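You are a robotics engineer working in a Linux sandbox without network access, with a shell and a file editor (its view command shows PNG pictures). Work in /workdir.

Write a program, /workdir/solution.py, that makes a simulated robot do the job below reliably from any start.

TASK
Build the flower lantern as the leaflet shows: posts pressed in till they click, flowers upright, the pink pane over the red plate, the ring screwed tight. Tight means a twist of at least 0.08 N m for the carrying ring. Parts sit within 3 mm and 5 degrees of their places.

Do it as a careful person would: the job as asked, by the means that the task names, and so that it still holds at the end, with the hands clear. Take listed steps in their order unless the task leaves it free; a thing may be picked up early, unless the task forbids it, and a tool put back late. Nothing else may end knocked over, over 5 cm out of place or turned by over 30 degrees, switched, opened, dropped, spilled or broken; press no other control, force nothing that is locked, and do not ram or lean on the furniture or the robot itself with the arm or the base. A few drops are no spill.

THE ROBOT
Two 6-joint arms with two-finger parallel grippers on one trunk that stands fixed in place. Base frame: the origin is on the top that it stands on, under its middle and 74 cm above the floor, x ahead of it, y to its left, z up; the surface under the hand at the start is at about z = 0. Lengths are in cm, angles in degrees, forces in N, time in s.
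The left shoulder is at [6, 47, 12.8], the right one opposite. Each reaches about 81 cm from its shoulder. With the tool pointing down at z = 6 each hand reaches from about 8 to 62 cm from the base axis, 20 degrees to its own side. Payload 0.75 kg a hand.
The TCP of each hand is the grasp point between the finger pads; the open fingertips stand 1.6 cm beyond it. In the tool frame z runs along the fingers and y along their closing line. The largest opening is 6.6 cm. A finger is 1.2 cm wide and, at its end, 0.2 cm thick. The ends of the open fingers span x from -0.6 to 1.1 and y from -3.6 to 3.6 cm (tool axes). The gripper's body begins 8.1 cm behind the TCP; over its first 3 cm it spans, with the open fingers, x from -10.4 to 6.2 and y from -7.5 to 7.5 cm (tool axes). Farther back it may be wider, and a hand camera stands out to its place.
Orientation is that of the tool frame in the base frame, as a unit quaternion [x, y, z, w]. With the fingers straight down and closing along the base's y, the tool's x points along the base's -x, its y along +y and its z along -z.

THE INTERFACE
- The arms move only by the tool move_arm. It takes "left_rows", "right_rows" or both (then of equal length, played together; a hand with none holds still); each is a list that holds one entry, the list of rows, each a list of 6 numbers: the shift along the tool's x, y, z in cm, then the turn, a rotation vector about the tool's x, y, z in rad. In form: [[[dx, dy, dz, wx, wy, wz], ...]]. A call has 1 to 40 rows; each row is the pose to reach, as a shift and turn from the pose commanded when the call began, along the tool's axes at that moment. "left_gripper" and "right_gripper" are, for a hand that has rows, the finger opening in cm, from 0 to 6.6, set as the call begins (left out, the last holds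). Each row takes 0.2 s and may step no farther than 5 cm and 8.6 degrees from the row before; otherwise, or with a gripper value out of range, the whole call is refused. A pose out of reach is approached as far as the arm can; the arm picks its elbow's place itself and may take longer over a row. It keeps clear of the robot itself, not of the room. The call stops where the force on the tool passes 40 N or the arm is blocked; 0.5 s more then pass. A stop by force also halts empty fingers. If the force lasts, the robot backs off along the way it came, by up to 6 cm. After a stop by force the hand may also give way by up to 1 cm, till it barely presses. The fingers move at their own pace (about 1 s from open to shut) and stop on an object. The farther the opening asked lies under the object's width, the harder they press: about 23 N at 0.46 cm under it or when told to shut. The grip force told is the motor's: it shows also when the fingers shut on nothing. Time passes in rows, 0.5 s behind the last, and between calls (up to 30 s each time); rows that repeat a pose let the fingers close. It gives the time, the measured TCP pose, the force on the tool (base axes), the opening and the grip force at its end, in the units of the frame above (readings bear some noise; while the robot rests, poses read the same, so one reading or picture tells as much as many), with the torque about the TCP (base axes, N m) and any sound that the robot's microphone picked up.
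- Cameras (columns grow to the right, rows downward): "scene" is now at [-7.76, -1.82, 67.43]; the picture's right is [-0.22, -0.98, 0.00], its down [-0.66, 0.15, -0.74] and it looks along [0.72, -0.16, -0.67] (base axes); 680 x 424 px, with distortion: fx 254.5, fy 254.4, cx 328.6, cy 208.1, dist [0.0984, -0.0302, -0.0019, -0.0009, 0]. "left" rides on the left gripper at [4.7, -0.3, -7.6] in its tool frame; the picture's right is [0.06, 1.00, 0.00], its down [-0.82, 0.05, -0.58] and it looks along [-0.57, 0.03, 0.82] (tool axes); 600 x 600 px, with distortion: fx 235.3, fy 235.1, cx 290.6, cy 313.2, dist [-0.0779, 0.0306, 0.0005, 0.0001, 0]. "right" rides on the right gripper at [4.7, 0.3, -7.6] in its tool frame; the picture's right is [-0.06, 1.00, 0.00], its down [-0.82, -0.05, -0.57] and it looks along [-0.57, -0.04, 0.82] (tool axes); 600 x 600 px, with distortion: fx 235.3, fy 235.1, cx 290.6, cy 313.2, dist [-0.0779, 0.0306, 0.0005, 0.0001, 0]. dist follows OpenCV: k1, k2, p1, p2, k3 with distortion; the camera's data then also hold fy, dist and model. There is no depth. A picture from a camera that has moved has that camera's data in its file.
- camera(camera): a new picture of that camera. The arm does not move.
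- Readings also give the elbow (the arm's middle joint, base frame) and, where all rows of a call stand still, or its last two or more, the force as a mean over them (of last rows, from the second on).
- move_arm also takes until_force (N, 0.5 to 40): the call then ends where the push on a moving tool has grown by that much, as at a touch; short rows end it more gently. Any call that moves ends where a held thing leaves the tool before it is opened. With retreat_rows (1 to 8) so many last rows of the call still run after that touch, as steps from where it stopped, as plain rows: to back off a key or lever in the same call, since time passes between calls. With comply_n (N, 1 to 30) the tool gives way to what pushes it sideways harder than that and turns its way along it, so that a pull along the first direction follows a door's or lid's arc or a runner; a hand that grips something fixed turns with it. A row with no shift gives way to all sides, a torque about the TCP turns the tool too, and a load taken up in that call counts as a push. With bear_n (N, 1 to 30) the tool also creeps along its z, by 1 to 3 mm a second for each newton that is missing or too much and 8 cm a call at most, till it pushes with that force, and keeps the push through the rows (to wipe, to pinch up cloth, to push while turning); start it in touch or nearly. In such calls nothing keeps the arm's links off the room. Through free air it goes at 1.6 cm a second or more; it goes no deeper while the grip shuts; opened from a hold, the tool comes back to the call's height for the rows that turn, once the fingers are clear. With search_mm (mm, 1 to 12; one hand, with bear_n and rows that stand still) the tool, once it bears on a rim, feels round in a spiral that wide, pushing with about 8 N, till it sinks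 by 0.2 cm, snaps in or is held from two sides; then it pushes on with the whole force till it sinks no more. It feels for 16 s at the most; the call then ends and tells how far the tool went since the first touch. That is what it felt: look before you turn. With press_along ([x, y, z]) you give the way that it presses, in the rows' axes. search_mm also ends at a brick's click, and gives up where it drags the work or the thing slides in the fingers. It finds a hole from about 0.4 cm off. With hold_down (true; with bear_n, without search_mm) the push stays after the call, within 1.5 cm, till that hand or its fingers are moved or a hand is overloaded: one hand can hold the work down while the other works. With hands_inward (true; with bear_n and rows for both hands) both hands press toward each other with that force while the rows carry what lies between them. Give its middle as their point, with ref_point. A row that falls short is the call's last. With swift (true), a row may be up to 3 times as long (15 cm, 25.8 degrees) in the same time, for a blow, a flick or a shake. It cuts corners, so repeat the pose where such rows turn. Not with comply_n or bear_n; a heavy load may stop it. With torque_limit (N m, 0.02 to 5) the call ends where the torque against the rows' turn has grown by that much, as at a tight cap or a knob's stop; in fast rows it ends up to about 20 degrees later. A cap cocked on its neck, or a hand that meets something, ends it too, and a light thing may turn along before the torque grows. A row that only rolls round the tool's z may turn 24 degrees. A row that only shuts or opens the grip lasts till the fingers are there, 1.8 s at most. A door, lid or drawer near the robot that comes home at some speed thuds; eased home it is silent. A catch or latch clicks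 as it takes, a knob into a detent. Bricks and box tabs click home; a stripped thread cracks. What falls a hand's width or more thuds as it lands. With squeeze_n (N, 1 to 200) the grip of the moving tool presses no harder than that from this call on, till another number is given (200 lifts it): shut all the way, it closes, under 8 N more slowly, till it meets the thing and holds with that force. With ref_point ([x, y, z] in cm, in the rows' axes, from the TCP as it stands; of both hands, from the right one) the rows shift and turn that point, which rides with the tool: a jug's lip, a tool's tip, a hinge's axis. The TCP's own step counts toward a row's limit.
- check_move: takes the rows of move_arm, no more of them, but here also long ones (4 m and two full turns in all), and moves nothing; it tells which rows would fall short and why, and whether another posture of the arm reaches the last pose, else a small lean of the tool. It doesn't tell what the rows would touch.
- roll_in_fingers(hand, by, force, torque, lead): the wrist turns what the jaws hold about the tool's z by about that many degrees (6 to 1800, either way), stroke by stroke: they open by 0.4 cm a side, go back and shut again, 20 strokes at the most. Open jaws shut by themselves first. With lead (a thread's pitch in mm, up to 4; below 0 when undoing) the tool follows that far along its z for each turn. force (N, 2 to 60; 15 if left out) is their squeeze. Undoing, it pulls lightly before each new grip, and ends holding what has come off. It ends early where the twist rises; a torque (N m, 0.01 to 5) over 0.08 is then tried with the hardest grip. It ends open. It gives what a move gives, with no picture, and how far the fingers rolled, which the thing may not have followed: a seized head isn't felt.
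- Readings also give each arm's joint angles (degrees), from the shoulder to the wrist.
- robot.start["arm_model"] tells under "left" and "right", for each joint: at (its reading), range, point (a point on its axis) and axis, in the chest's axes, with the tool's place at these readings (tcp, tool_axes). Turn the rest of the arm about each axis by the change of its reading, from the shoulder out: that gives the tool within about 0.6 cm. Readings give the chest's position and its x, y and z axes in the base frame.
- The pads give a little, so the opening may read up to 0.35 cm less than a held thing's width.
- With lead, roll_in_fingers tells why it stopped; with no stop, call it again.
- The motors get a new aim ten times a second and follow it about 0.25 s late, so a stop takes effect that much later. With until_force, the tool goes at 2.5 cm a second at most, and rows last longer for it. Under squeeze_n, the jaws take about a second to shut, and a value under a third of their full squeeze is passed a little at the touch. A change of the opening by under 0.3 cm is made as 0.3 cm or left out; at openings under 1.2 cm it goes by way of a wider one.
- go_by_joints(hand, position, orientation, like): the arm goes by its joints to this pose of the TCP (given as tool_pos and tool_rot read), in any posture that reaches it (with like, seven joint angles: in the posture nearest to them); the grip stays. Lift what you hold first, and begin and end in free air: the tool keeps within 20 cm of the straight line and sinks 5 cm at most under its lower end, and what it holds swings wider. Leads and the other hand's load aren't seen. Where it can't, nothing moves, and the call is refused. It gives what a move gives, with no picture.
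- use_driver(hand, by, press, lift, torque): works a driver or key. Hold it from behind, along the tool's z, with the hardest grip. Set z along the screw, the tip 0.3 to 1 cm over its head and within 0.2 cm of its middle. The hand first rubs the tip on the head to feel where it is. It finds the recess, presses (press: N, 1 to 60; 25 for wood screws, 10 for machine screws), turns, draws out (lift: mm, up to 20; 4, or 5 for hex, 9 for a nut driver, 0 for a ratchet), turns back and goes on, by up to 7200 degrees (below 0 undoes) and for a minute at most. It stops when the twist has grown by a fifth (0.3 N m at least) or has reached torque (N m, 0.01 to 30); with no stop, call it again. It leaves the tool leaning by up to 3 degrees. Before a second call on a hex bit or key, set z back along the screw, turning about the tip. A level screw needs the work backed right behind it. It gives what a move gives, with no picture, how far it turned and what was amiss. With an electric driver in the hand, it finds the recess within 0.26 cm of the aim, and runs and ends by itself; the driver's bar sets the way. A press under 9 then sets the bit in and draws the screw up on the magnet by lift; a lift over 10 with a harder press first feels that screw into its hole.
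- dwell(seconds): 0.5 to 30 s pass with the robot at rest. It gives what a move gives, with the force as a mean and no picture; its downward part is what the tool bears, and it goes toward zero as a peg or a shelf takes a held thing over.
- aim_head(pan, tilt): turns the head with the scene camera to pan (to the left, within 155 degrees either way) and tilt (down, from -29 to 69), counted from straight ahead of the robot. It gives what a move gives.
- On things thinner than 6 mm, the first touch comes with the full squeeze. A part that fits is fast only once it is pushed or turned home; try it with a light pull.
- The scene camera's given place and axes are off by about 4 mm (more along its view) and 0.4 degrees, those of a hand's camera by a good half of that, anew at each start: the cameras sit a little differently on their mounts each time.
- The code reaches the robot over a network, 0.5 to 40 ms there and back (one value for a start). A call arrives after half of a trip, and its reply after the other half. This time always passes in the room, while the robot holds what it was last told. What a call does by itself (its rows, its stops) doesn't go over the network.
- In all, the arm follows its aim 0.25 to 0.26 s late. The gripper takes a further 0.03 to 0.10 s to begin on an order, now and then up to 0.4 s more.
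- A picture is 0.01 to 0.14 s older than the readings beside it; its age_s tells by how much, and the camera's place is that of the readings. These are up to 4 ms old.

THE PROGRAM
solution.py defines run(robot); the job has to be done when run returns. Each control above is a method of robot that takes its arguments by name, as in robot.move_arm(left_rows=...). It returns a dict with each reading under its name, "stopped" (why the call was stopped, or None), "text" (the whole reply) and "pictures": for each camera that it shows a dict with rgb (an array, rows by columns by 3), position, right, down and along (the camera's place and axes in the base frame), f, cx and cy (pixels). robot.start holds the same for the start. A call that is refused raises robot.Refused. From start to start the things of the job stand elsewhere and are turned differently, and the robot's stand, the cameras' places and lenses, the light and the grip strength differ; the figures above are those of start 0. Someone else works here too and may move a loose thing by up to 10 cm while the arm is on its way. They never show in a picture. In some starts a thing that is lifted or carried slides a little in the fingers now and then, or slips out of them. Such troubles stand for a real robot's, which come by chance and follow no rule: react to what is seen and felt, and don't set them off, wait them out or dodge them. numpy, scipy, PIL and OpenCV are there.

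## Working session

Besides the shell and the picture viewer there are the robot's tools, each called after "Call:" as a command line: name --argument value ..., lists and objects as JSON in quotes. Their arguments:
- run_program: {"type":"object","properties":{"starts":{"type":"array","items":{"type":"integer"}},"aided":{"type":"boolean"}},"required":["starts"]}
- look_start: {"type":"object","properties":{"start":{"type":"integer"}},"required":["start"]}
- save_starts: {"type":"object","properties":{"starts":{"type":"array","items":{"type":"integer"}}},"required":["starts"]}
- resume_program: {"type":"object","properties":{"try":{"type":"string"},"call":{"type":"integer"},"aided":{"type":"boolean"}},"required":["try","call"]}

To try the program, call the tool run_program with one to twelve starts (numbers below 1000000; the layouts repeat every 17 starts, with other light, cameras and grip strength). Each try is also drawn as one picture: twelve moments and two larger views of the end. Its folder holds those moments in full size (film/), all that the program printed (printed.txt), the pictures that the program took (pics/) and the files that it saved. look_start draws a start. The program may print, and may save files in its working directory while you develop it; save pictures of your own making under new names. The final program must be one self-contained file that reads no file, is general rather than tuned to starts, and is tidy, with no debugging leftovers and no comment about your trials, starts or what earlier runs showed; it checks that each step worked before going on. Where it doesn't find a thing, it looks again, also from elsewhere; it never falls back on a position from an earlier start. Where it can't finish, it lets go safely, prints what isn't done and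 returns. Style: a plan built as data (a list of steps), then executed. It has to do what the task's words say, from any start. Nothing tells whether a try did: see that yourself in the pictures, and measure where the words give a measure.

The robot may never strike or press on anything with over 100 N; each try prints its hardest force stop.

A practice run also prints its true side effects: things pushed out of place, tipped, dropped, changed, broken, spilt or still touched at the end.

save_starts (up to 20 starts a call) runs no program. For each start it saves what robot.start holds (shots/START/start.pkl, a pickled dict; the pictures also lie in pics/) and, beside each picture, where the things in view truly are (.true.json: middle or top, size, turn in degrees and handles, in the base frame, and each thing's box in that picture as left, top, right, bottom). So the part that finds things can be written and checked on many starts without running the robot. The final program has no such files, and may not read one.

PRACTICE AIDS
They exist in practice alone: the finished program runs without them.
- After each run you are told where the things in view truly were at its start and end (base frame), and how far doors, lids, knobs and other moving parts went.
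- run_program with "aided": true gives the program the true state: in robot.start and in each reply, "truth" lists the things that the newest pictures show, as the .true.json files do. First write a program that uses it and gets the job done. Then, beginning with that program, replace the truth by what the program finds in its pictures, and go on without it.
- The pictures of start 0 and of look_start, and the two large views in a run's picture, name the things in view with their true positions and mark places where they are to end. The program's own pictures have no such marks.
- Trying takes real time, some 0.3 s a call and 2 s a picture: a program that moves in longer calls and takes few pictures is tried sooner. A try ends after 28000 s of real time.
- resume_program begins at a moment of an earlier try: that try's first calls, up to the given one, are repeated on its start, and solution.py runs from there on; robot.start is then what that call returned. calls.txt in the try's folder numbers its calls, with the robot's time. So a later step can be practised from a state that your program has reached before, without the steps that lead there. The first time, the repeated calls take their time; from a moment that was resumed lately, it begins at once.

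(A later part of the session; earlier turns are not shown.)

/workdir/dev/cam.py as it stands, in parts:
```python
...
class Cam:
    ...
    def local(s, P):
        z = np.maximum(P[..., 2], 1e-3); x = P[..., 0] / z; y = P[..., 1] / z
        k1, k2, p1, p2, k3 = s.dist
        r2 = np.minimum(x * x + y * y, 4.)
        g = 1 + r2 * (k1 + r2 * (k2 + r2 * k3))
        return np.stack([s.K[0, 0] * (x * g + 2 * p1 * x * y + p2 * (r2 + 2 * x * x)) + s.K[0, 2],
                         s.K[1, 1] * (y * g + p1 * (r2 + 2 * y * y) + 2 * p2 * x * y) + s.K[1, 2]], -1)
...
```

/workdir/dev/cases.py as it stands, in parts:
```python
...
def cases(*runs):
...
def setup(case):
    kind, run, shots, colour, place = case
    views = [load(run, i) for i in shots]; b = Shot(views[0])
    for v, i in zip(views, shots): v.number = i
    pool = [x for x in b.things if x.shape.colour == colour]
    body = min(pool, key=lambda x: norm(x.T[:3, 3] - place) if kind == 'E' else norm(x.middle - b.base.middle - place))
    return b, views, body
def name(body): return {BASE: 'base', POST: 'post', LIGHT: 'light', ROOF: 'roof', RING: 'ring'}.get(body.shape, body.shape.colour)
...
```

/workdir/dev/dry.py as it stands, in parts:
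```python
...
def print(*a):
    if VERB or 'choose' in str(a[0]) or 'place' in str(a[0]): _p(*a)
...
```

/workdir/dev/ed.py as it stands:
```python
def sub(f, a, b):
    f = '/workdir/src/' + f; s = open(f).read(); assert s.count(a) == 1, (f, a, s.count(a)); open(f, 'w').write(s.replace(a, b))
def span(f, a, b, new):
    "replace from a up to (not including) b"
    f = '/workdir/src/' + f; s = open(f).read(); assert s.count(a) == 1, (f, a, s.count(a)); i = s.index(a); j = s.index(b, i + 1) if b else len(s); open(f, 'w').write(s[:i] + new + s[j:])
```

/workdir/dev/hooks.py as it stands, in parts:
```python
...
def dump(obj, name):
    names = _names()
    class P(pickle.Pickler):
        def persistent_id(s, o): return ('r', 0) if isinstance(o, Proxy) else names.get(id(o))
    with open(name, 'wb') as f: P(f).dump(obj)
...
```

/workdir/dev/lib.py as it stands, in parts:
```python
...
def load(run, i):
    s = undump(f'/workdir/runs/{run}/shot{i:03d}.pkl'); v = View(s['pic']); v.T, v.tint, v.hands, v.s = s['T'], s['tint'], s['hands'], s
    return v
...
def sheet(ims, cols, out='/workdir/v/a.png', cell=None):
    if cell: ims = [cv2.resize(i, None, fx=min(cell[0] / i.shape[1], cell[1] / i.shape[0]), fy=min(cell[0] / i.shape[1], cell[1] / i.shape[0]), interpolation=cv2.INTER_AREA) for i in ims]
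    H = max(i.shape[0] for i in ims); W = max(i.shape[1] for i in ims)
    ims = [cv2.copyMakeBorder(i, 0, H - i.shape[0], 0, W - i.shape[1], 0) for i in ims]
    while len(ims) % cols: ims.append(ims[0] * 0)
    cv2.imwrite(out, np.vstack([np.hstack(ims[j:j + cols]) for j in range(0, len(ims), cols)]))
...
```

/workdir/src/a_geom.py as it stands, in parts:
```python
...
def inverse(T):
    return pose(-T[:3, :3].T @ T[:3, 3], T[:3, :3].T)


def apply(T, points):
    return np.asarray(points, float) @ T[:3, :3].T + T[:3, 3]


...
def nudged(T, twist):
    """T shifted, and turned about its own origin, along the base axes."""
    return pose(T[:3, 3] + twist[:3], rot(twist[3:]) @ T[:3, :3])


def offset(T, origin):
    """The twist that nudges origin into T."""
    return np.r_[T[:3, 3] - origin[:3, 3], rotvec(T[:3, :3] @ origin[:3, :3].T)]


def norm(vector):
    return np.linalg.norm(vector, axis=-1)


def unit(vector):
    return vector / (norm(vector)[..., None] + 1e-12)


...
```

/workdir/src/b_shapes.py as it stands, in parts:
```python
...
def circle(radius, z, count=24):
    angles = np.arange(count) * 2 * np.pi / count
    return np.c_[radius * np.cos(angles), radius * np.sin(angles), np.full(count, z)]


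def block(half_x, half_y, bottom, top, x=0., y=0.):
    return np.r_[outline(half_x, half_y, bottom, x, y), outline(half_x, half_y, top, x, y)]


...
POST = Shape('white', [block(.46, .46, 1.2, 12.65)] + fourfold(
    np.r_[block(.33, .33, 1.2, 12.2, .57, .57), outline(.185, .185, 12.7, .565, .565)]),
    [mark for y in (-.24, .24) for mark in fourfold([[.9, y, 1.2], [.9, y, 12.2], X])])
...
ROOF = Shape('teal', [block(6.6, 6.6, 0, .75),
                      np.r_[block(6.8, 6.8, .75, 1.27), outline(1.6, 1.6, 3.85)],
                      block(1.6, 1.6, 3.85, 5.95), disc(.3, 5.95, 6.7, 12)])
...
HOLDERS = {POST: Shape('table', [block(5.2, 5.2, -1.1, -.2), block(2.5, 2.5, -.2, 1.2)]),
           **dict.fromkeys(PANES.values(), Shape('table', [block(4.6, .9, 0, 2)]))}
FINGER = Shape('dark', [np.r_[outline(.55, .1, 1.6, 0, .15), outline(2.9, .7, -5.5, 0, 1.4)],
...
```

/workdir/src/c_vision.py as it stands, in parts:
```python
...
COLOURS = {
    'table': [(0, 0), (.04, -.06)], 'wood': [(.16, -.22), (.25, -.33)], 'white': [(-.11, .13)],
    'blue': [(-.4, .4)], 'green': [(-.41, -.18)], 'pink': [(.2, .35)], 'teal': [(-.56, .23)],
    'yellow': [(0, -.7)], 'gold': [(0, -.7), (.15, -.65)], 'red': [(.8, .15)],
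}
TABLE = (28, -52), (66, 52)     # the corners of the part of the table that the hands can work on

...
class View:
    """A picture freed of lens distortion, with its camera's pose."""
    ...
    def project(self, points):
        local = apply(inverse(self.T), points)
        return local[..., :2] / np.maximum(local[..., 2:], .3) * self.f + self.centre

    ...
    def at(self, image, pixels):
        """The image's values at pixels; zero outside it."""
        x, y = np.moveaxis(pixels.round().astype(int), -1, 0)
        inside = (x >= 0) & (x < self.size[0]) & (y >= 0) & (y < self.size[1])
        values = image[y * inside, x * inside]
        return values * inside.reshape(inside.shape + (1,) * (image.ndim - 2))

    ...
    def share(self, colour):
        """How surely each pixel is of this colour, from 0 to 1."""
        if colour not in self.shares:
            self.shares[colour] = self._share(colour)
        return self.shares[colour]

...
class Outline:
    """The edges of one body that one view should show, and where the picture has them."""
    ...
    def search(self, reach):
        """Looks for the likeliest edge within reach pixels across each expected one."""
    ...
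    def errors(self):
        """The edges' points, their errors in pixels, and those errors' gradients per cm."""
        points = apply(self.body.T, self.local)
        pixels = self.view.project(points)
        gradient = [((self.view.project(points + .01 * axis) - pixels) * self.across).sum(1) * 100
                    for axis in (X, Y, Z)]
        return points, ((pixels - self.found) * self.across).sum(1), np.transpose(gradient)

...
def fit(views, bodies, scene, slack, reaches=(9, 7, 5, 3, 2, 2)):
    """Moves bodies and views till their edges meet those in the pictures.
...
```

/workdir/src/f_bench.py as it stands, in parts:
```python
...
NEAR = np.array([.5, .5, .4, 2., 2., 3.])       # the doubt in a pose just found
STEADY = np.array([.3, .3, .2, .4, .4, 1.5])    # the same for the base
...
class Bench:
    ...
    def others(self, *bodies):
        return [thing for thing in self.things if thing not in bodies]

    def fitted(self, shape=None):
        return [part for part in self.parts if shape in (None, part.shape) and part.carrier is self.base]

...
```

View /workdir/v/a.png

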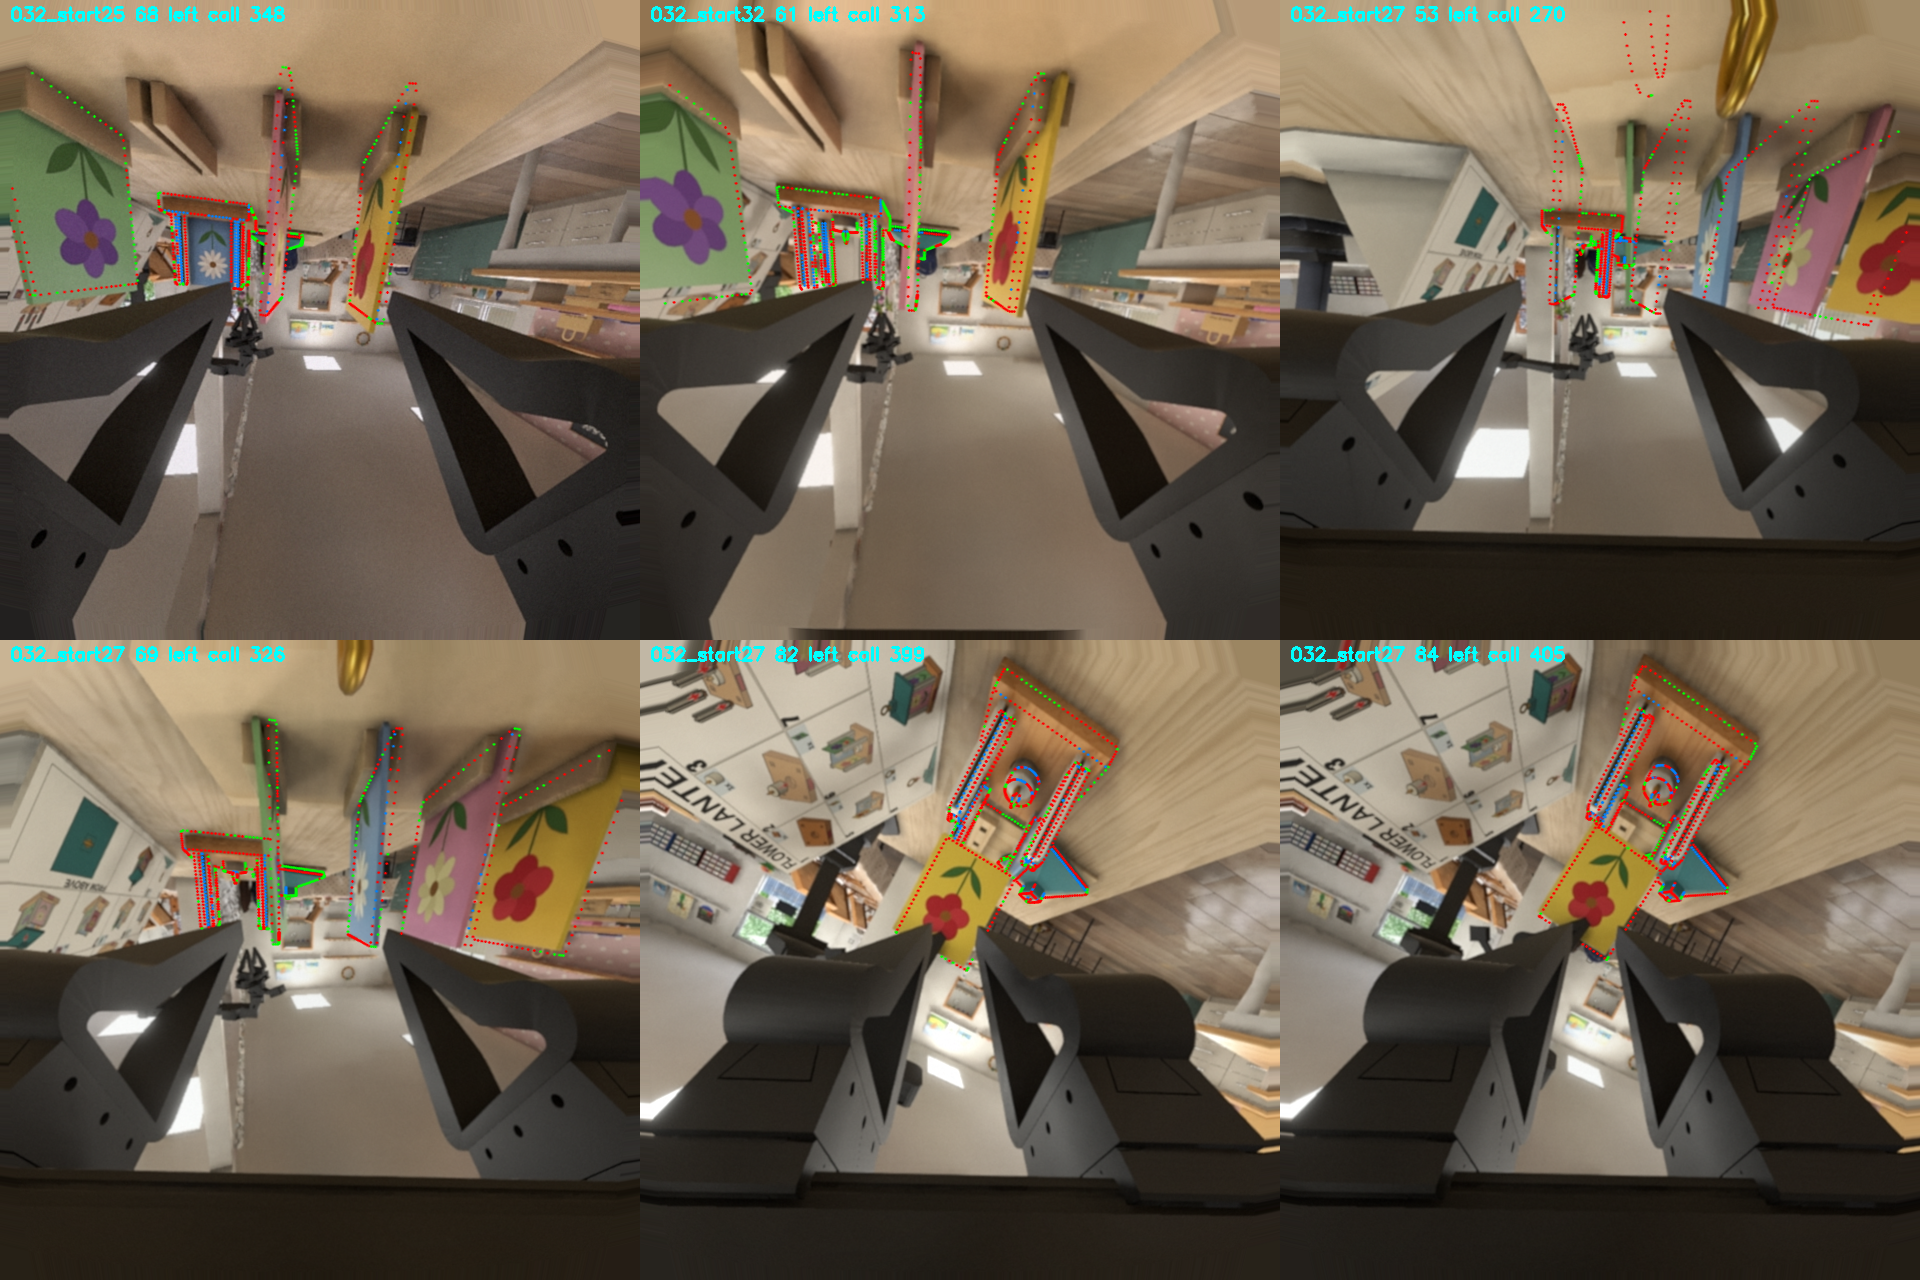

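```bash
cd /workdir; cat > /tmp/e.py <<'E'
exec(open('/workdir/dev/ed.py').read())
span('c_vision.py', "    'table': [(0, 0)", "}\nTABLE", """    'table': [(0, 0), (.04, -.06)], 'wood': [(.16, -.22), (.25, -.33)], 'white': [(-.11, .13)],
    'blue': [(-.4, .44), (-.28, .36)], 'green': [(-.41, -.16), (-.3, -.12)], 'teal': [(-.56, .23)],
    'pink': [(.2, .33), (.28, .28)], 'red': [(.8, .15)],
    'yellow': [(0, -.7), (.03, -.45)], 'gold': [(0, -.7), (.15, -.65)],
""")
sub('b_shapes.py', "block(4.6, .9, 0, 2)", "block(3.7, .9, 0, 2)")
E
python /tmp/e.py; cat > /tmp/t.py <<'E'
exec(open('/workdir/dev/cases.py').read())
ims=[]
for run,i,c in [('032_start25',68,'yellow'),('032_start25',69,'yellow'),('032_start32',62,'yellow'),('032_start27',82,'wood')]:
    v=load(run,i); ims.append(v.rgb[...,::-1].copy()); ims.append(cv2.cvtColor((v.share(c)*255).astype(np.uint8),8))
for run,i,c in [('032_start27',82,'white'),('032_start17',31,'wood')]:
    v=load(run,i); ims.append(v.rgb[...,::-1].copy()); ims.append(cv2.cvtColor((v.share(c)*255).astype(np.uint8),8))
sheet(ims,4,cell=(480,480))
E
python /tmp/t.py
```

```text
(no output)
```

View /workdir/v/a.png

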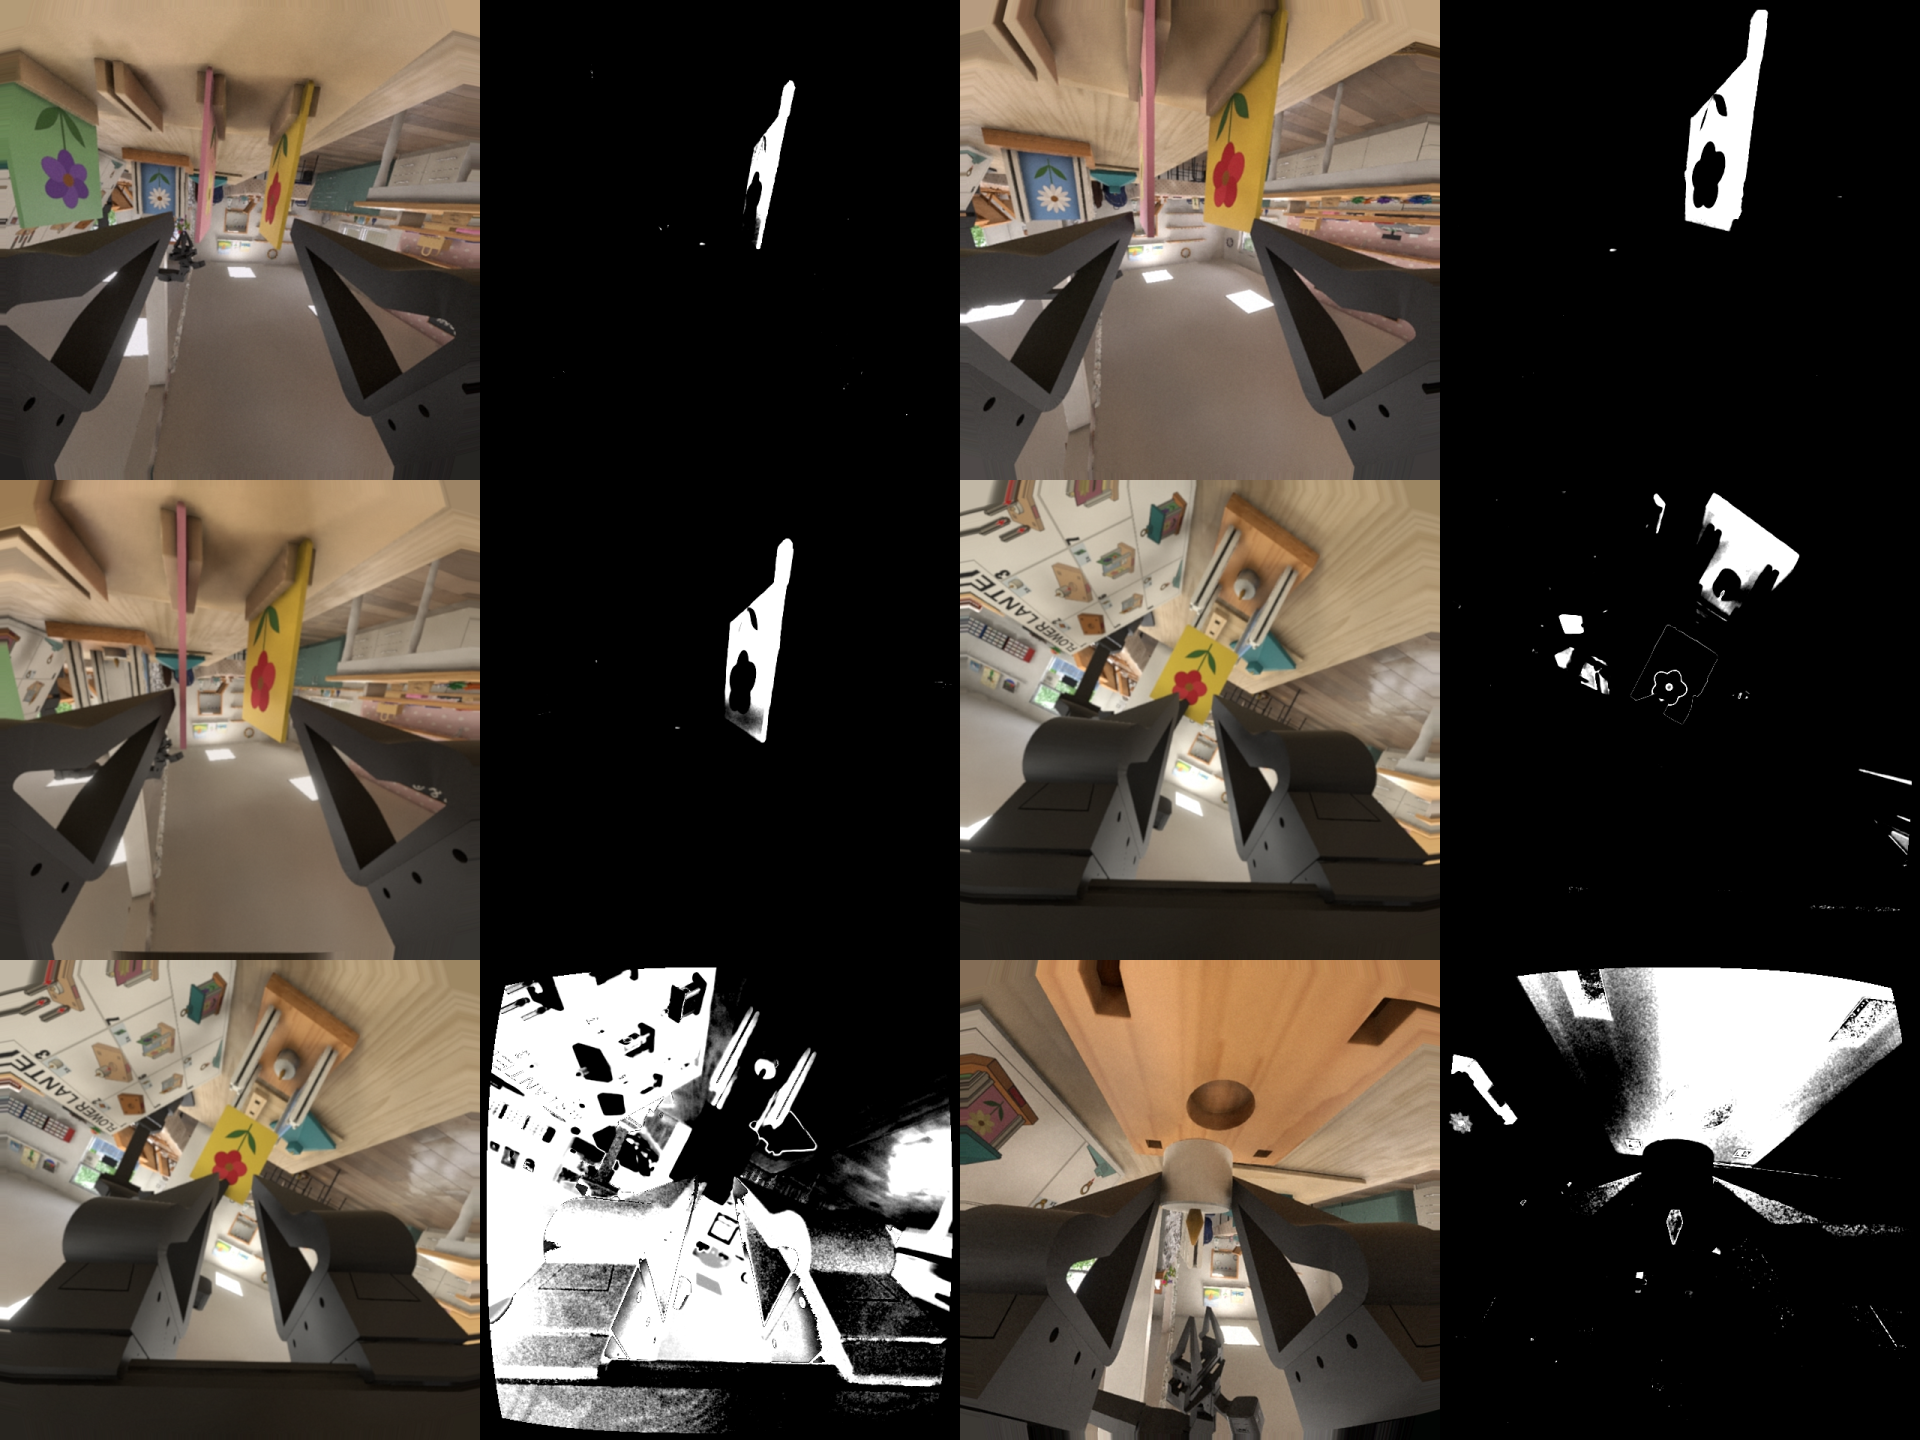

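```bash
cd /workdir; cat > /tmp/hunt.py <<'E'
def reaches(self, colour):
    if ('r', colour) in self.shares: return self.shares['r', colour]
    rgb, share = cv2.GaussianBlur(self.rgb, (0, 0), .8), cv2.GaussianBlur(self.share(colour), (0, 0), 1.5)
    y, x = np.nonzero(cv2.Canny(rgb, LOW, 2 * LOW, L2gradient=True) * self.valid)
    slope, rise = (np.stack([cv2.Sobel(image, cv2.CV_32F, *order)[y, x] for order in ((1, 0), (0, 1))], -1) for image in (rgb, share))
    slope = unit(slope[np.arange(len(x)), norm(slope).argmax(1)])
    maps = []
    for way in circle(1, 0, 16)[:, :2]:
        across = abs(slope @ way) > .94
        for chosen in across, across & (rise @ way < -.4):
            free = np.ones(self.valid.shape, np.uint8)
            free[y[chosen], x[chosen]] = 0
            maps.append(cv2.distanceTransform(free, cv2.DIST_L2, 3))
    self.shares['r', colour] = np.stack(maps, -1).reshape(*self.valid.shape, 16, 2)
    return self.shares['r', colour]
View.reaches = reaches
LOW = 16
def hunt(views, marks, scene, body, doubt, count=4, N=3000, islands=16):
    rng = np.random.default_rng(0)
    outlines = [Outline(view, mark, list(scene) + list(marks)) for view in views for mark in marks]
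    total = sum(e.weight.sum() for e in outlines)
    if total < 5: return []
    sets, metric = [], 0
    for e in outlines:
        keep = rng.random(len(e.weight)) < e.weight * 200 / total
        points = apply(e.body.T, e.local[keep]); pixels = e.view.project(points)
        if not len(points): continue
        motion = np.stack([e.view.project(apply(nudged(body.T, .01 * t) @ inverse(body.T), points)) - pixels for t in np.eye(6)]) * 100
        way = np.round(np.arctan2(e.across[keep, 1], e.across[keep, 0]) / np.pi * 8).astype(int) % 16
        normal = (motion * e.across[keep]).sum(-1); metric = metric + normal @ normal.T
        sets.append((e.view, e.view.reaches(e.body.shape.colour), pixels, motion.reshape(6, -1), way, e.border[keep].astype(int)))
    n = sum(len(s[2]) for s in sets)
    def rate(twists, blur):
        score = 0
        for view, maps, pixels, motion, way, border in sets:
            p = (pixels.ravel() + twists @ motion).reshape(*twists.shape[:-1], -1, 2).round().astype(int).clip(0, view.size - 1)
            for kind in (0, border):
                score = score + (1 / (1 + (maps[p[..., 1], p[..., 0], way, kind] / blur) ** 2)).sum(-1)
        return score / n / 2 - PRI * ((twists / doubt) ** 2).sum(-1)
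    def apart(a, b): return np.sqrt(np.einsum('...i,ij,...j', a - b, metric / n, a - b))
    def leaders(twists, score, count, gap):
        best = []
        while len(best) < count and score.max() > -9:
            best.append(twists[score.argmax()]); score = np.where(apart(twists, best[-1]) < gap, -9, score)
        return np.array(best)
    twists = rng.normal(size=(N, 6)) * doubt * rng.uniform(.3, 1.7, (N, 1))
    twists = leaders(twists, rate(twists, 4), islands, 3)
    for blur in (4, 3, 3, 2, 2, 1.5, 1.5, 1):
        spread = np.linalg.inv(metric / n / (.4 * blur) ** 2 + np.diag((.5 * doubt) ** -2))
        steps = rng.multivariate_normal(np.zeros(6), spread, 50) * rng.random((50, 1)) ** .5; steps[0] = 0
        trials = twists[:, None] + steps
        score = rate(trials, blur)
        twists = trials[np.arange(len(trials)), score.argmax(1)]
    return [nudged(body.T, t) for t in leaders(twists, score.max(1), count, 1.5)]
PRI = .002
def feats(views, marks, scene):
    "weights: all, good, border, border good, inside share, outside share, colour-backed good"
    f = np.zeros(8)
    for view in views:
        for m in marks:
            e = Outline(view, m, list(scene) + list(marks)); e.search(2)
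            if not len(e.local): continue
            P, err, _ = e.errors(); px = view.project(P); good = e.seen & (abs(err) < 1.2)
            i, o = (view.at(e.share, px + s * e.across) for s in (-2, 2.5))
            w, b = e.weight, e.weight * e.border
            soft = e.seen * np.exp(-(err / 1.0) ** 2)
            f += [w.sum(), w @ good, b.sum(), b @ good, b @ i, b @ o, b @ (good * (i - o).clip(0)), w @ soft]
    return f
E
cat > /tmp/b1.py <<'E'
exec(open('/workdir/dev/cases.py').read()); exec(open('/tmp/hunt.py').read())
cv2.setNumThreads(1)
part = int(sys.argv[1]); cs = cases('032'); out = []
def modes(b, views, body, slack):
    marks = b.framework if body is b.base else [body]; others = b.others(body); start = body.T; res = []
    t0 = time.time(); starts = [start] + hunt(views, marks, others, body, slack); t1 = time.time()
    for k, T in enumerate(starts):
        body.T = T; fit(views, marks, others, {body: slack}, (7, 5, 3, 2, 2) if k == 0 else (3, 2, 2))
        res.append((body.T, feats(views, marks, b.others(*marks))))
    body.T = start
    return dict(start=start, res=res, t=t1 - t0)
for k, c in enumerate(cs):
    if k % 2 != part: continue
    b, views, body = setup(c)
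    if c[0] == 'C':
        v = views[-1]; r = modes(b, [v], b.base, STEADY); r.update(case=c, what='frame%d' % len(views) + ('roof' if b.fitted(ROOF) else 'posts' if b.fitted(POST) else 'base')); out.append(r)
        if len(views) == 2:
            T = max(r['res'], key=lambda x: x[1][7] + x[1][6])[0]; v.T = b.base.T @ inverse(T) @ v.T
    r = modes(b, views, body, NEAR); r.update(case=c, what=c[0] + name(body) + ('' if body.carrier else '_loose')); out.append(r)
pickle.dump(out, open('/tmp/b1_%d.pkl' % part, 'wb'))
E
export OMP_NUM_THREADS=1 OPENBLAS_NUM_THREADS=1; time (python /tmp/b1.py 0 & python /tmp/b1.py 1; wait)
```

```text
Still running in the background as job /tmp/bash_jobs.1000/5f9ed51522a2 (pid 7657).
```

```bash
cd /workdir; cat /tmp/bash_jobs.1000/5f9ed51522a2/stderr; cat > /tmp/a1.py <<'E'
exec(open('/workdir/dev/cases.py').read())
R = sum((pickle.load(open('/tmp/b1_%d.pkl' % i, 'rb')) for i in (0, 1)), [])
def rating(f): return (f[7] + f[6]) / max(f[0] + f[2], 18)
by = collections.defaultdict(list)
for r in R: by[r['what']].append(r)
print('time', np.mean([r['t'] for r in R]))
for w, rs in sorted(by.items()):
    F = np.array([max((f for T, f in r['res']), key=rating) for r in rs])
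    better = [r for r in rs if max(rating(f) for T, f in r['res']) > rating(r['res'][0][1]) + .06]
    worse = [r for r in rs if max([rating(f) for T, f in r['res'][1:]] + [0]) < rating(r['res'][0][1]) - .06]
    p = lambda x: np.percentile(x, [0, 5, 50]).round(2)
    print('%-14s n %3d hunt better %2d worse %2d' % (w, len(rs), len(better), len(worse)), 'W', p(F[:, 0]).round(), 'sup', p(F[:, 1] / F[:, 0]), 'soft', p(F[:, 7] / F[:, 0]), 'in', p(F[:, 4] / (F[:, 2] + 1e-9)), 'col', p(F[:, 6] / (F[:, 2] + 1e-9)), 'bord %.2f' % np.median(F[:, 2] / F[:, 0]))
E
python /tmp/a1.py
```

```text
real	18m41.080s
user	35m25.028s
sys	1m7.624s
time 0.8480634800593059
Cblue          n  42 hunt better  2 worse  0 W [105. 119. 140.] sup [0.54 0.81 0.88] soft [0.45 0.67 0.75] in [0.69 0.83 0.89] col [0.3  0.72 0.84] bord 0.89
Cblue_loose    n  12 hunt better  1 worse  0 W [42. 45. 60.] sup [0.86 0.87 0.97] soft [0.77 0.8  0.86] in [0.9  0.92 0.98] col [0.79 0.8  0.93] bord 0.97
Cgreen         n  27 hunt better  2 worse  0 W [116. 119. 136.] sup [0.78 0.81 0.89] soft [0.67 0.7  0.76] in [0.82 0.84 0.91] col [0.75 0.78 0.86] bord 0.93
Cgreen_loose   n   9 hunt better  1 worse  0 W [35. 36. 40.] sup [0.89 0.89 0.95] soft [0.75 0.77 0.87] in [0.96 0.96 0.98] col [0.8  0.81 0.9 ] bord 0.97
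Clight         n  37 hunt better  3 worse  0 W [57. 58. 90.] sup [0.78 0.82 0.9 ] soft [0.66 0.71 0.8 ] in [0.27 0.29 0.48] col [0.07 0.19 0.35] bord 0.62
Clight_loose   n  12 hunt better  0 worse  0 W [58. 58. 61.] sup [0.91 0.92 0.97] soft [0.78 0.79 0.86] in [0.53 0.54 0.57] col [0.48 0.48 0.56] bord 0.60
Cpink          n  30 hunt better  0 worse  0 W [116. 122. 142.] sup [0.65 0.82 0.88] soft [0.5  0.66 0.75] in [0.58 0.85 0.9 ] col [0.34 0.77 0.86] bord 0.89
Cpink_loose    n   9 hunt better  0 worse  0 W [34. 36. 50.] sup [0.91 0.91 0.96] soft [0.8  0.82 0.92] in [0.94 0.95 1.  ] col [0.81 0.81 0.85] bord 1.00
Cpost          n 162 hunt better  2 worse  0 W [139. 142. 162.] sup [0.94 0.95 0.97] soft [0.84 0.86 0.88] in [0.66 0.72 0.86] col [0.62 0.68 0.84] bord 0.39
Cpost_loose    n  48 hunt better  0 worse  0 W [125. 128. 147.] sup [0.96 0.97 0.98] soft [0.91 0.91 0.93] in [0.75 0.77 0.9 ] col [0.72 0.75 0.88] bord 0.46
Cring          n  90 hunt better 22 worse  5 W [19. 25. 36.] sup [0.51 0.65 0.8 ] soft [0.44 0.53 0.66] in [0.38 0.51 0.65] col [0.17 0.25 0.49] bord 0.78
Croof          n  30 hunt better  4 worse  0 W [212. 218. 250.] sup [0.62 0.66 0.83] soft [0.51 0.55 0.73] in [0.58 0.6  0.81] col [0.44 0.5  0.76] bord 0.67
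Croof_loose    n   9 hunt better  1 worse  0 W [311. 312. 326.] sup [0.74 0.77 0.87] soft [0.63 0.66 0.77] in [0.77 0.81 0.91] col [0.64 0.72 0.89] bord 0.65
Cyellow        n  41 hunt better 10 worse  0 W [ 21.  88. 137.] sup [0.61 0.65 0.87] soft [0.49 0.51 0.74] in [0.   0.   0.86] col [0.   0.   0.81] bord 0.91
Cyellow_loose  n   9 hunt better  1 worse  0 W [31. 32. 52.] sup [0.92 0.92 0.98] soft [0.84 0.86 0.89] in [0.95 0.95 0.99] col [0.88 0.89 0.93] bord 1.00
Ebase_loose    n  25 hunt better  0 worse  0 W [203. 204. 214.] sup [0.86 0.87 0.92] soft [0.74 0.77 0.82] in [0.43 0.48 0.79] col [0.43 0.44 0.6 ] bord 0.44
Eblue          n  12 hunt better 10 worse  0 W [73. 74. 78.] sup [0.97 0.97 0.99] soft [0.9  0.9  0.92] in [0.94 0.96 1.  ] col [0.94 0.95 0.98] bord 0.81
Eblue_loose    n  14 hunt better  4 worse  0 W [62. 62. 65.] sup [0.57 0.82 0.98] soft [0.46 0.74 0.94] in [0.02 0.58 0.96] col [0.02 0.55 0.93] bord 0.71
Egreen         n  10 hunt better  7 worse  0 W [74. 75. 79.] sup [0.76 0.84 0.96] soft [0.62 0.72 0.88] in [0.74 0.81 0.97] col [0.42 0.62 0.95] bord 0.80
Egreen_loose   n   9 hunt better  3 worse  0 W [63. 63. 64.] sup [0.92 0.94 0.99] soft [0.85 0.86 0.92] in [0.92 0.93 1.  ] col [0.84 0.87 0.98] bord 0.71
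Elight_loose   n  16 hunt better  2 worse  0 W [59. 76. 85.] sup [0.38 0.74 0.92] soft [0.3  0.62 0.77] in [0.02 0.46 0.7 ] col [0.   0.42 0.63] bord 0.73
Epink          n   9 hunt better  8 worse  0 W [76. 77. 79.] sup [0.92 0.93 0.95] soft [0.83 0.84 0.86] in [0.9  0.91 0.96] col [0.88 0.89 0.94] bord 0.80
Epink_loose    n   9 hunt better  2 worse  0 W [61. 62. 66.] sup [0.95 0.95 0.98] soft [0.89 0.89 0.91] in [0.81 0.88 1.  ] col [0.8  0.85 0.95] bord 0.71
Epost_loose    n  50 hunt better  7 worse  0 W [ 93. 122. 143.] sup [0.81 0.92 0.97] soft [0.68 0.82 0.91] in [0.71 0.86 0.92] col [0.44 0.77 0.88] bord 0.47
Ering          n   9 hunt better  3 worse  0 W [19. 22. 33.] sup [0.84 0.84 0.89] soft [0.68 0.69 0.76] in [0.77 0.77 0.84] col [0.47 0.57 0.75] bord 0.60
Ering_loose    n  17 hunt better  1 worse  0 W [77. 79. 85.] sup [0.76 0.77 0.86] soft [0.63 0.64 0.69] in [0.78 0.8  0.94] col [0.64 0.67 0.82] bord 0.98
Eroof_loose    n   9 hunt better  1 worse  0 W [150. 152. 156.] sup [0.94 0.94 0.95] soft [0.82 0.82 0.87] in [0.83 0.85 0.91] col [0.82 0.84 0.89] bord 0.67
Eyellow        n  13 hunt better 12 worse  0 W [68. 70. 78.] sup [0.89 0.9  0.94] soft [0.82 0.83 0.87] in [0.   0.   0.97] col [0.   0.   0.97] bord 0.79
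Eyellow_loose  n  14 hunt better  7 worse  0 W [65. 65. 67.] sup [0.75 0.75 0.99] soft [0.68 0.71 0.94] in [0.58 0.58 0.63] col [0.39 0.4  0.61] bord 0.71
frame1base     n 102 hunt better  5 worse  0 W [ 80.  87. 105.] sup [0.83 0.87 0.97] soft [0.7  0.74 0.89] in [0.05 0.18 0.7 ] col [0.04 0.16 0.67] bord 0.52
frame1posts    n 157 hunt better  3 worse  0 W [178. 185. 341.] sup [0.84 0.91 0.96] soft [0.74 0.8  0.85] in [0.7  0.74 0.81] col [0.53 0.61 0.74] bord 0.42
frame2posts    n 218 hunt better 47 worse  0 W [178. 208. 431.] sup [0.5  0.85 0.91] soft [0.37 0.72 0.81] in [0.35 0.65 0.77] col [0.17 0.51 0.63] bord 0.50
frame2roof     n  90 hunt better 34 worse  0 W [147. 150. 178.] sup [0.52 0.72 0.98] soft [0.38 0.6  0.9 ] in [0.47 0.8  0.85] col [0.15 0.55 0.83] bord 0.62
```

```bash
cd /workdir; cat > /tmp/a2.py <<'E'
exec(open('/workdir/dev/cases.py').read())
R = sum((pickle.load(open('/tmp/b1_%d.pkl' % i, 'rb')) for i in (0, 1)), [])
def rating(f): return (f[7] + f[6]) / max(f[0] + f[2], 18)
for r in R: r['best'] = max(r['res'], key=lambda x: rating(x[1])); r['r'] = rating(r['best'][1])
for r in sorted(R, key=lambda r: r['r'])[:75]:
    f = r['best'][1]
    print(r['what'], r['case'][1][4:], r['case'][2], 'r %.2f sup %.2f in %.2f W %.0f' % (r['r'], f[1] / f[0], f[4] / (f[2] + 1e-9), f[0]), offset(r['best'][0], r['start']).round(1))
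E
python /tmp/a2.py | grep -v Cring
```

```text
Elight_loose start22 [23] r 0.18 sup 0.38 in 0.02 W 92 [ 1.2  0.1 -0.3  2.6 -1.  -0.9]
Cyellow start25 [88, 89] r 0.27 sup 0.61 in 0.00 W 21 [-0.3  0.6  0.   2.2 -1.1  5.9]
Cyellow start25 [84, 85] r 0.27 sup 0.62 in 0.00 W 88 [ 0.1 -0.2 -0.  -2.2 -1.6  1.6]
Eblue_loose start27 [53] r 0.27 sup 0.57 in 0.02 W 88 [-2.2 -1.5  0.6 -1.5  4.2  0.3]
Cyellow start25 [82, 83] r 0.27 sup 0.65 in 0.00 W 116 [-0.  -0.4 -0.  -1.8 -1.6  2.7]
frame2roof start17 [218, 219] r 0.30 sup 0.54 in 0.47 W 149 [ 0.3  0.3  0.1 -0.6  0.9  0.1]
Cyellow start25 [80, 81] r 0.32 sup 0.73 in 0.00 W 137 [ 0.  -0.  -0.4  0.2 -0.2  0.5]
Cyellow start25 [86, 87] r 0.32 sup 0.68 in 0.00 W 24 [ 0.4  0.1 -0.   0.2 -0.8 -2.6]
frame2posts start25 [58, 59] r 0.32 sup 0.50 in 0.42 W 470 [-0.3 -0.   0.2 -0.  -0.  -2.1]
frame2roof start17 [220, 221] r 0.36 sup 0.52 in 0.68 W 147 [ 0.8  1.9 -0.5 -0.5  0.7 -0.1]
Cyellow start25 [76, 77] r 0.36 sup 0.82 in 0.00 W 143 [-0.3  0.1  0.5 -1.1 -1.9  2.3]
Cyellow start25 [74, 75] r 0.38 sup 0.85 in 0.00 W 146 [-0.3  0.2  1.   1.1 -1.3  0.2]
Cyellow start25 [78, 79] r 0.38 sup 0.92 in 0.00 W 120 [-0.3  0.2  0.3 -0.9 -1.8  1.1]
Cblue start25 [58, 59] r 0.38 sup 0.54 in 0.69 W 119 [ 0.1 -0.3 -0.5 -1.5  1.6  0.8]
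frame2posts start17 [116, 117] r 0.38 sup 0.62 in 0.48 W 389 [ 0.2  1.4 -0.1 -1.4  1.8 -1.1]
Cyellow start25 [72, 73] r 0.39 sup 0.86 in 0.00 W 136 [-0.4  0.1  1.1  1.8 -0.5  0.8]
frame2posts start25 [88, 89] r 0.39 sup 0.64 in 0.35 W 411 [-0.4 -2.2  0.4  0.4  0.9 -5.6]
Cpink start17 [116, 117] r 0.42 sup 0.65 in 0.58 W 136 [-0.2  0.5  0.6  8.6  0.3 -0.3]
frame2roof start17 [206, 207] r 0.45 sup 0.66 in 0.81 W 185 [ 0.6  1.4 -0.7  0.4 -0.1  1.1]
frame2roof start17 [204, 205] r 0.46 sup 0.72 in 0.52 W 181 [ 0.4  1.7 -0.  -0.6 -0.   1.3]
Eyellow start32 [63] r 0.47 sup 0.94 in 0.00 W 72 [ 0.1  1.   1.4  0.1  0.7 -0.7]
Eyellow start25 [71] r 0.47 sup 0.91 in 0.00 W 68 [-0.3  0.3  0.3  1.2 -0.8  3.9]
Eyellow start25 [70] r 0.48 sup 0.92 in 0.00 W 79 [-0.1  0.8  0.5  0.3 -0.3  0.2]
Croof start17 [129, 130] r 0.49 sup 0.65 in 0.59 W 251 [ 0.1  0.  -0.  -0.  -0.2 -0. ]
Croof start17 [135, 136] r 0.49 sup 0.62 in 0.58 W 249 [-0.2 -0.   0.1  1.1 -0.   0.1]
frame2roof start17 [208, 209] r 0.51 sup 0.62 in 0.80 W 190 [ 0.4  1.9 -0.5 -0.1  0.2  2.5]
Clight start27 [27] r 0.51 sup 0.86 in 0.36 W 87 [-0.2  0.1  0.2 -0.7 -0.1 -0.1]
Clight start18 [24] r 0.52 sup 0.82 in 0.36 W 91 [ 0.1  0.2  0.1  0.1 -0.5  1. ]
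Clight start22 [32] r 0.52 sup 0.89 in 0.29 W 93 [-0.   0.1  0.1 -0.2  0.6  2.3]
Clight start29 [25] r 0.53 sup 0.84 in 0.32 W 90 [ 0.   0.1  0.  -0.1 -0.5  0. ]
Egreen start22 [84] r 0.53 sup 0.76 in 0.74 W 74 [ 0.   2.1 -1.   1.9  1.3 -2.3]
Clight start23 [33] r 0.53 sup 0.78 in 0.71 W 58 [ 0.5  0.6 -0.   2.9 -3.6  3.7]
Clight start25 [26] r 0.54 sup 0.90 in 0.49 W 59 [ 0.3 -0.3  0.   0.8  1.1  2.5]
Clight start17 [42] r 0.55 sup 0.86 in 0.48 W 91 [-0.  -0.   0.   0.   0.1  0.9]
Clight start31 [24] r 0.55 sup 0.83 in 0.44 W 91 [-0.1  0.   0.1 -0.1 -0.5 -0.2]
frame1base start27 [29] r 0.55 sup 0.89 in 0.05 W 133 [ 0.  -0.  -0.   0.1  0.1 -0.1]
Clight start29 [24] r 0.55 sup 0.89 in 0.41 W 91 [ 0.1  0.2  0.2  2.1  0.3 -0. ]
Croof start17 [127, 128] r 0.56 sup 0.67 in 0.71 W 263 [ 0.2 -0.2  0.1  3.   0.3  0.2]
Eyellow_loose start25 [69] r 0.56 sup 0.75 in 0.73 W 73 [ 0.5 -0.2 -0.4 -0.8  0.5 -5.8]
Clight start32 [25] r 0.56 sup 0.89 in 0.30 W 91 [-0.   0.   0.   0.1 -0.3 -0. ]
```

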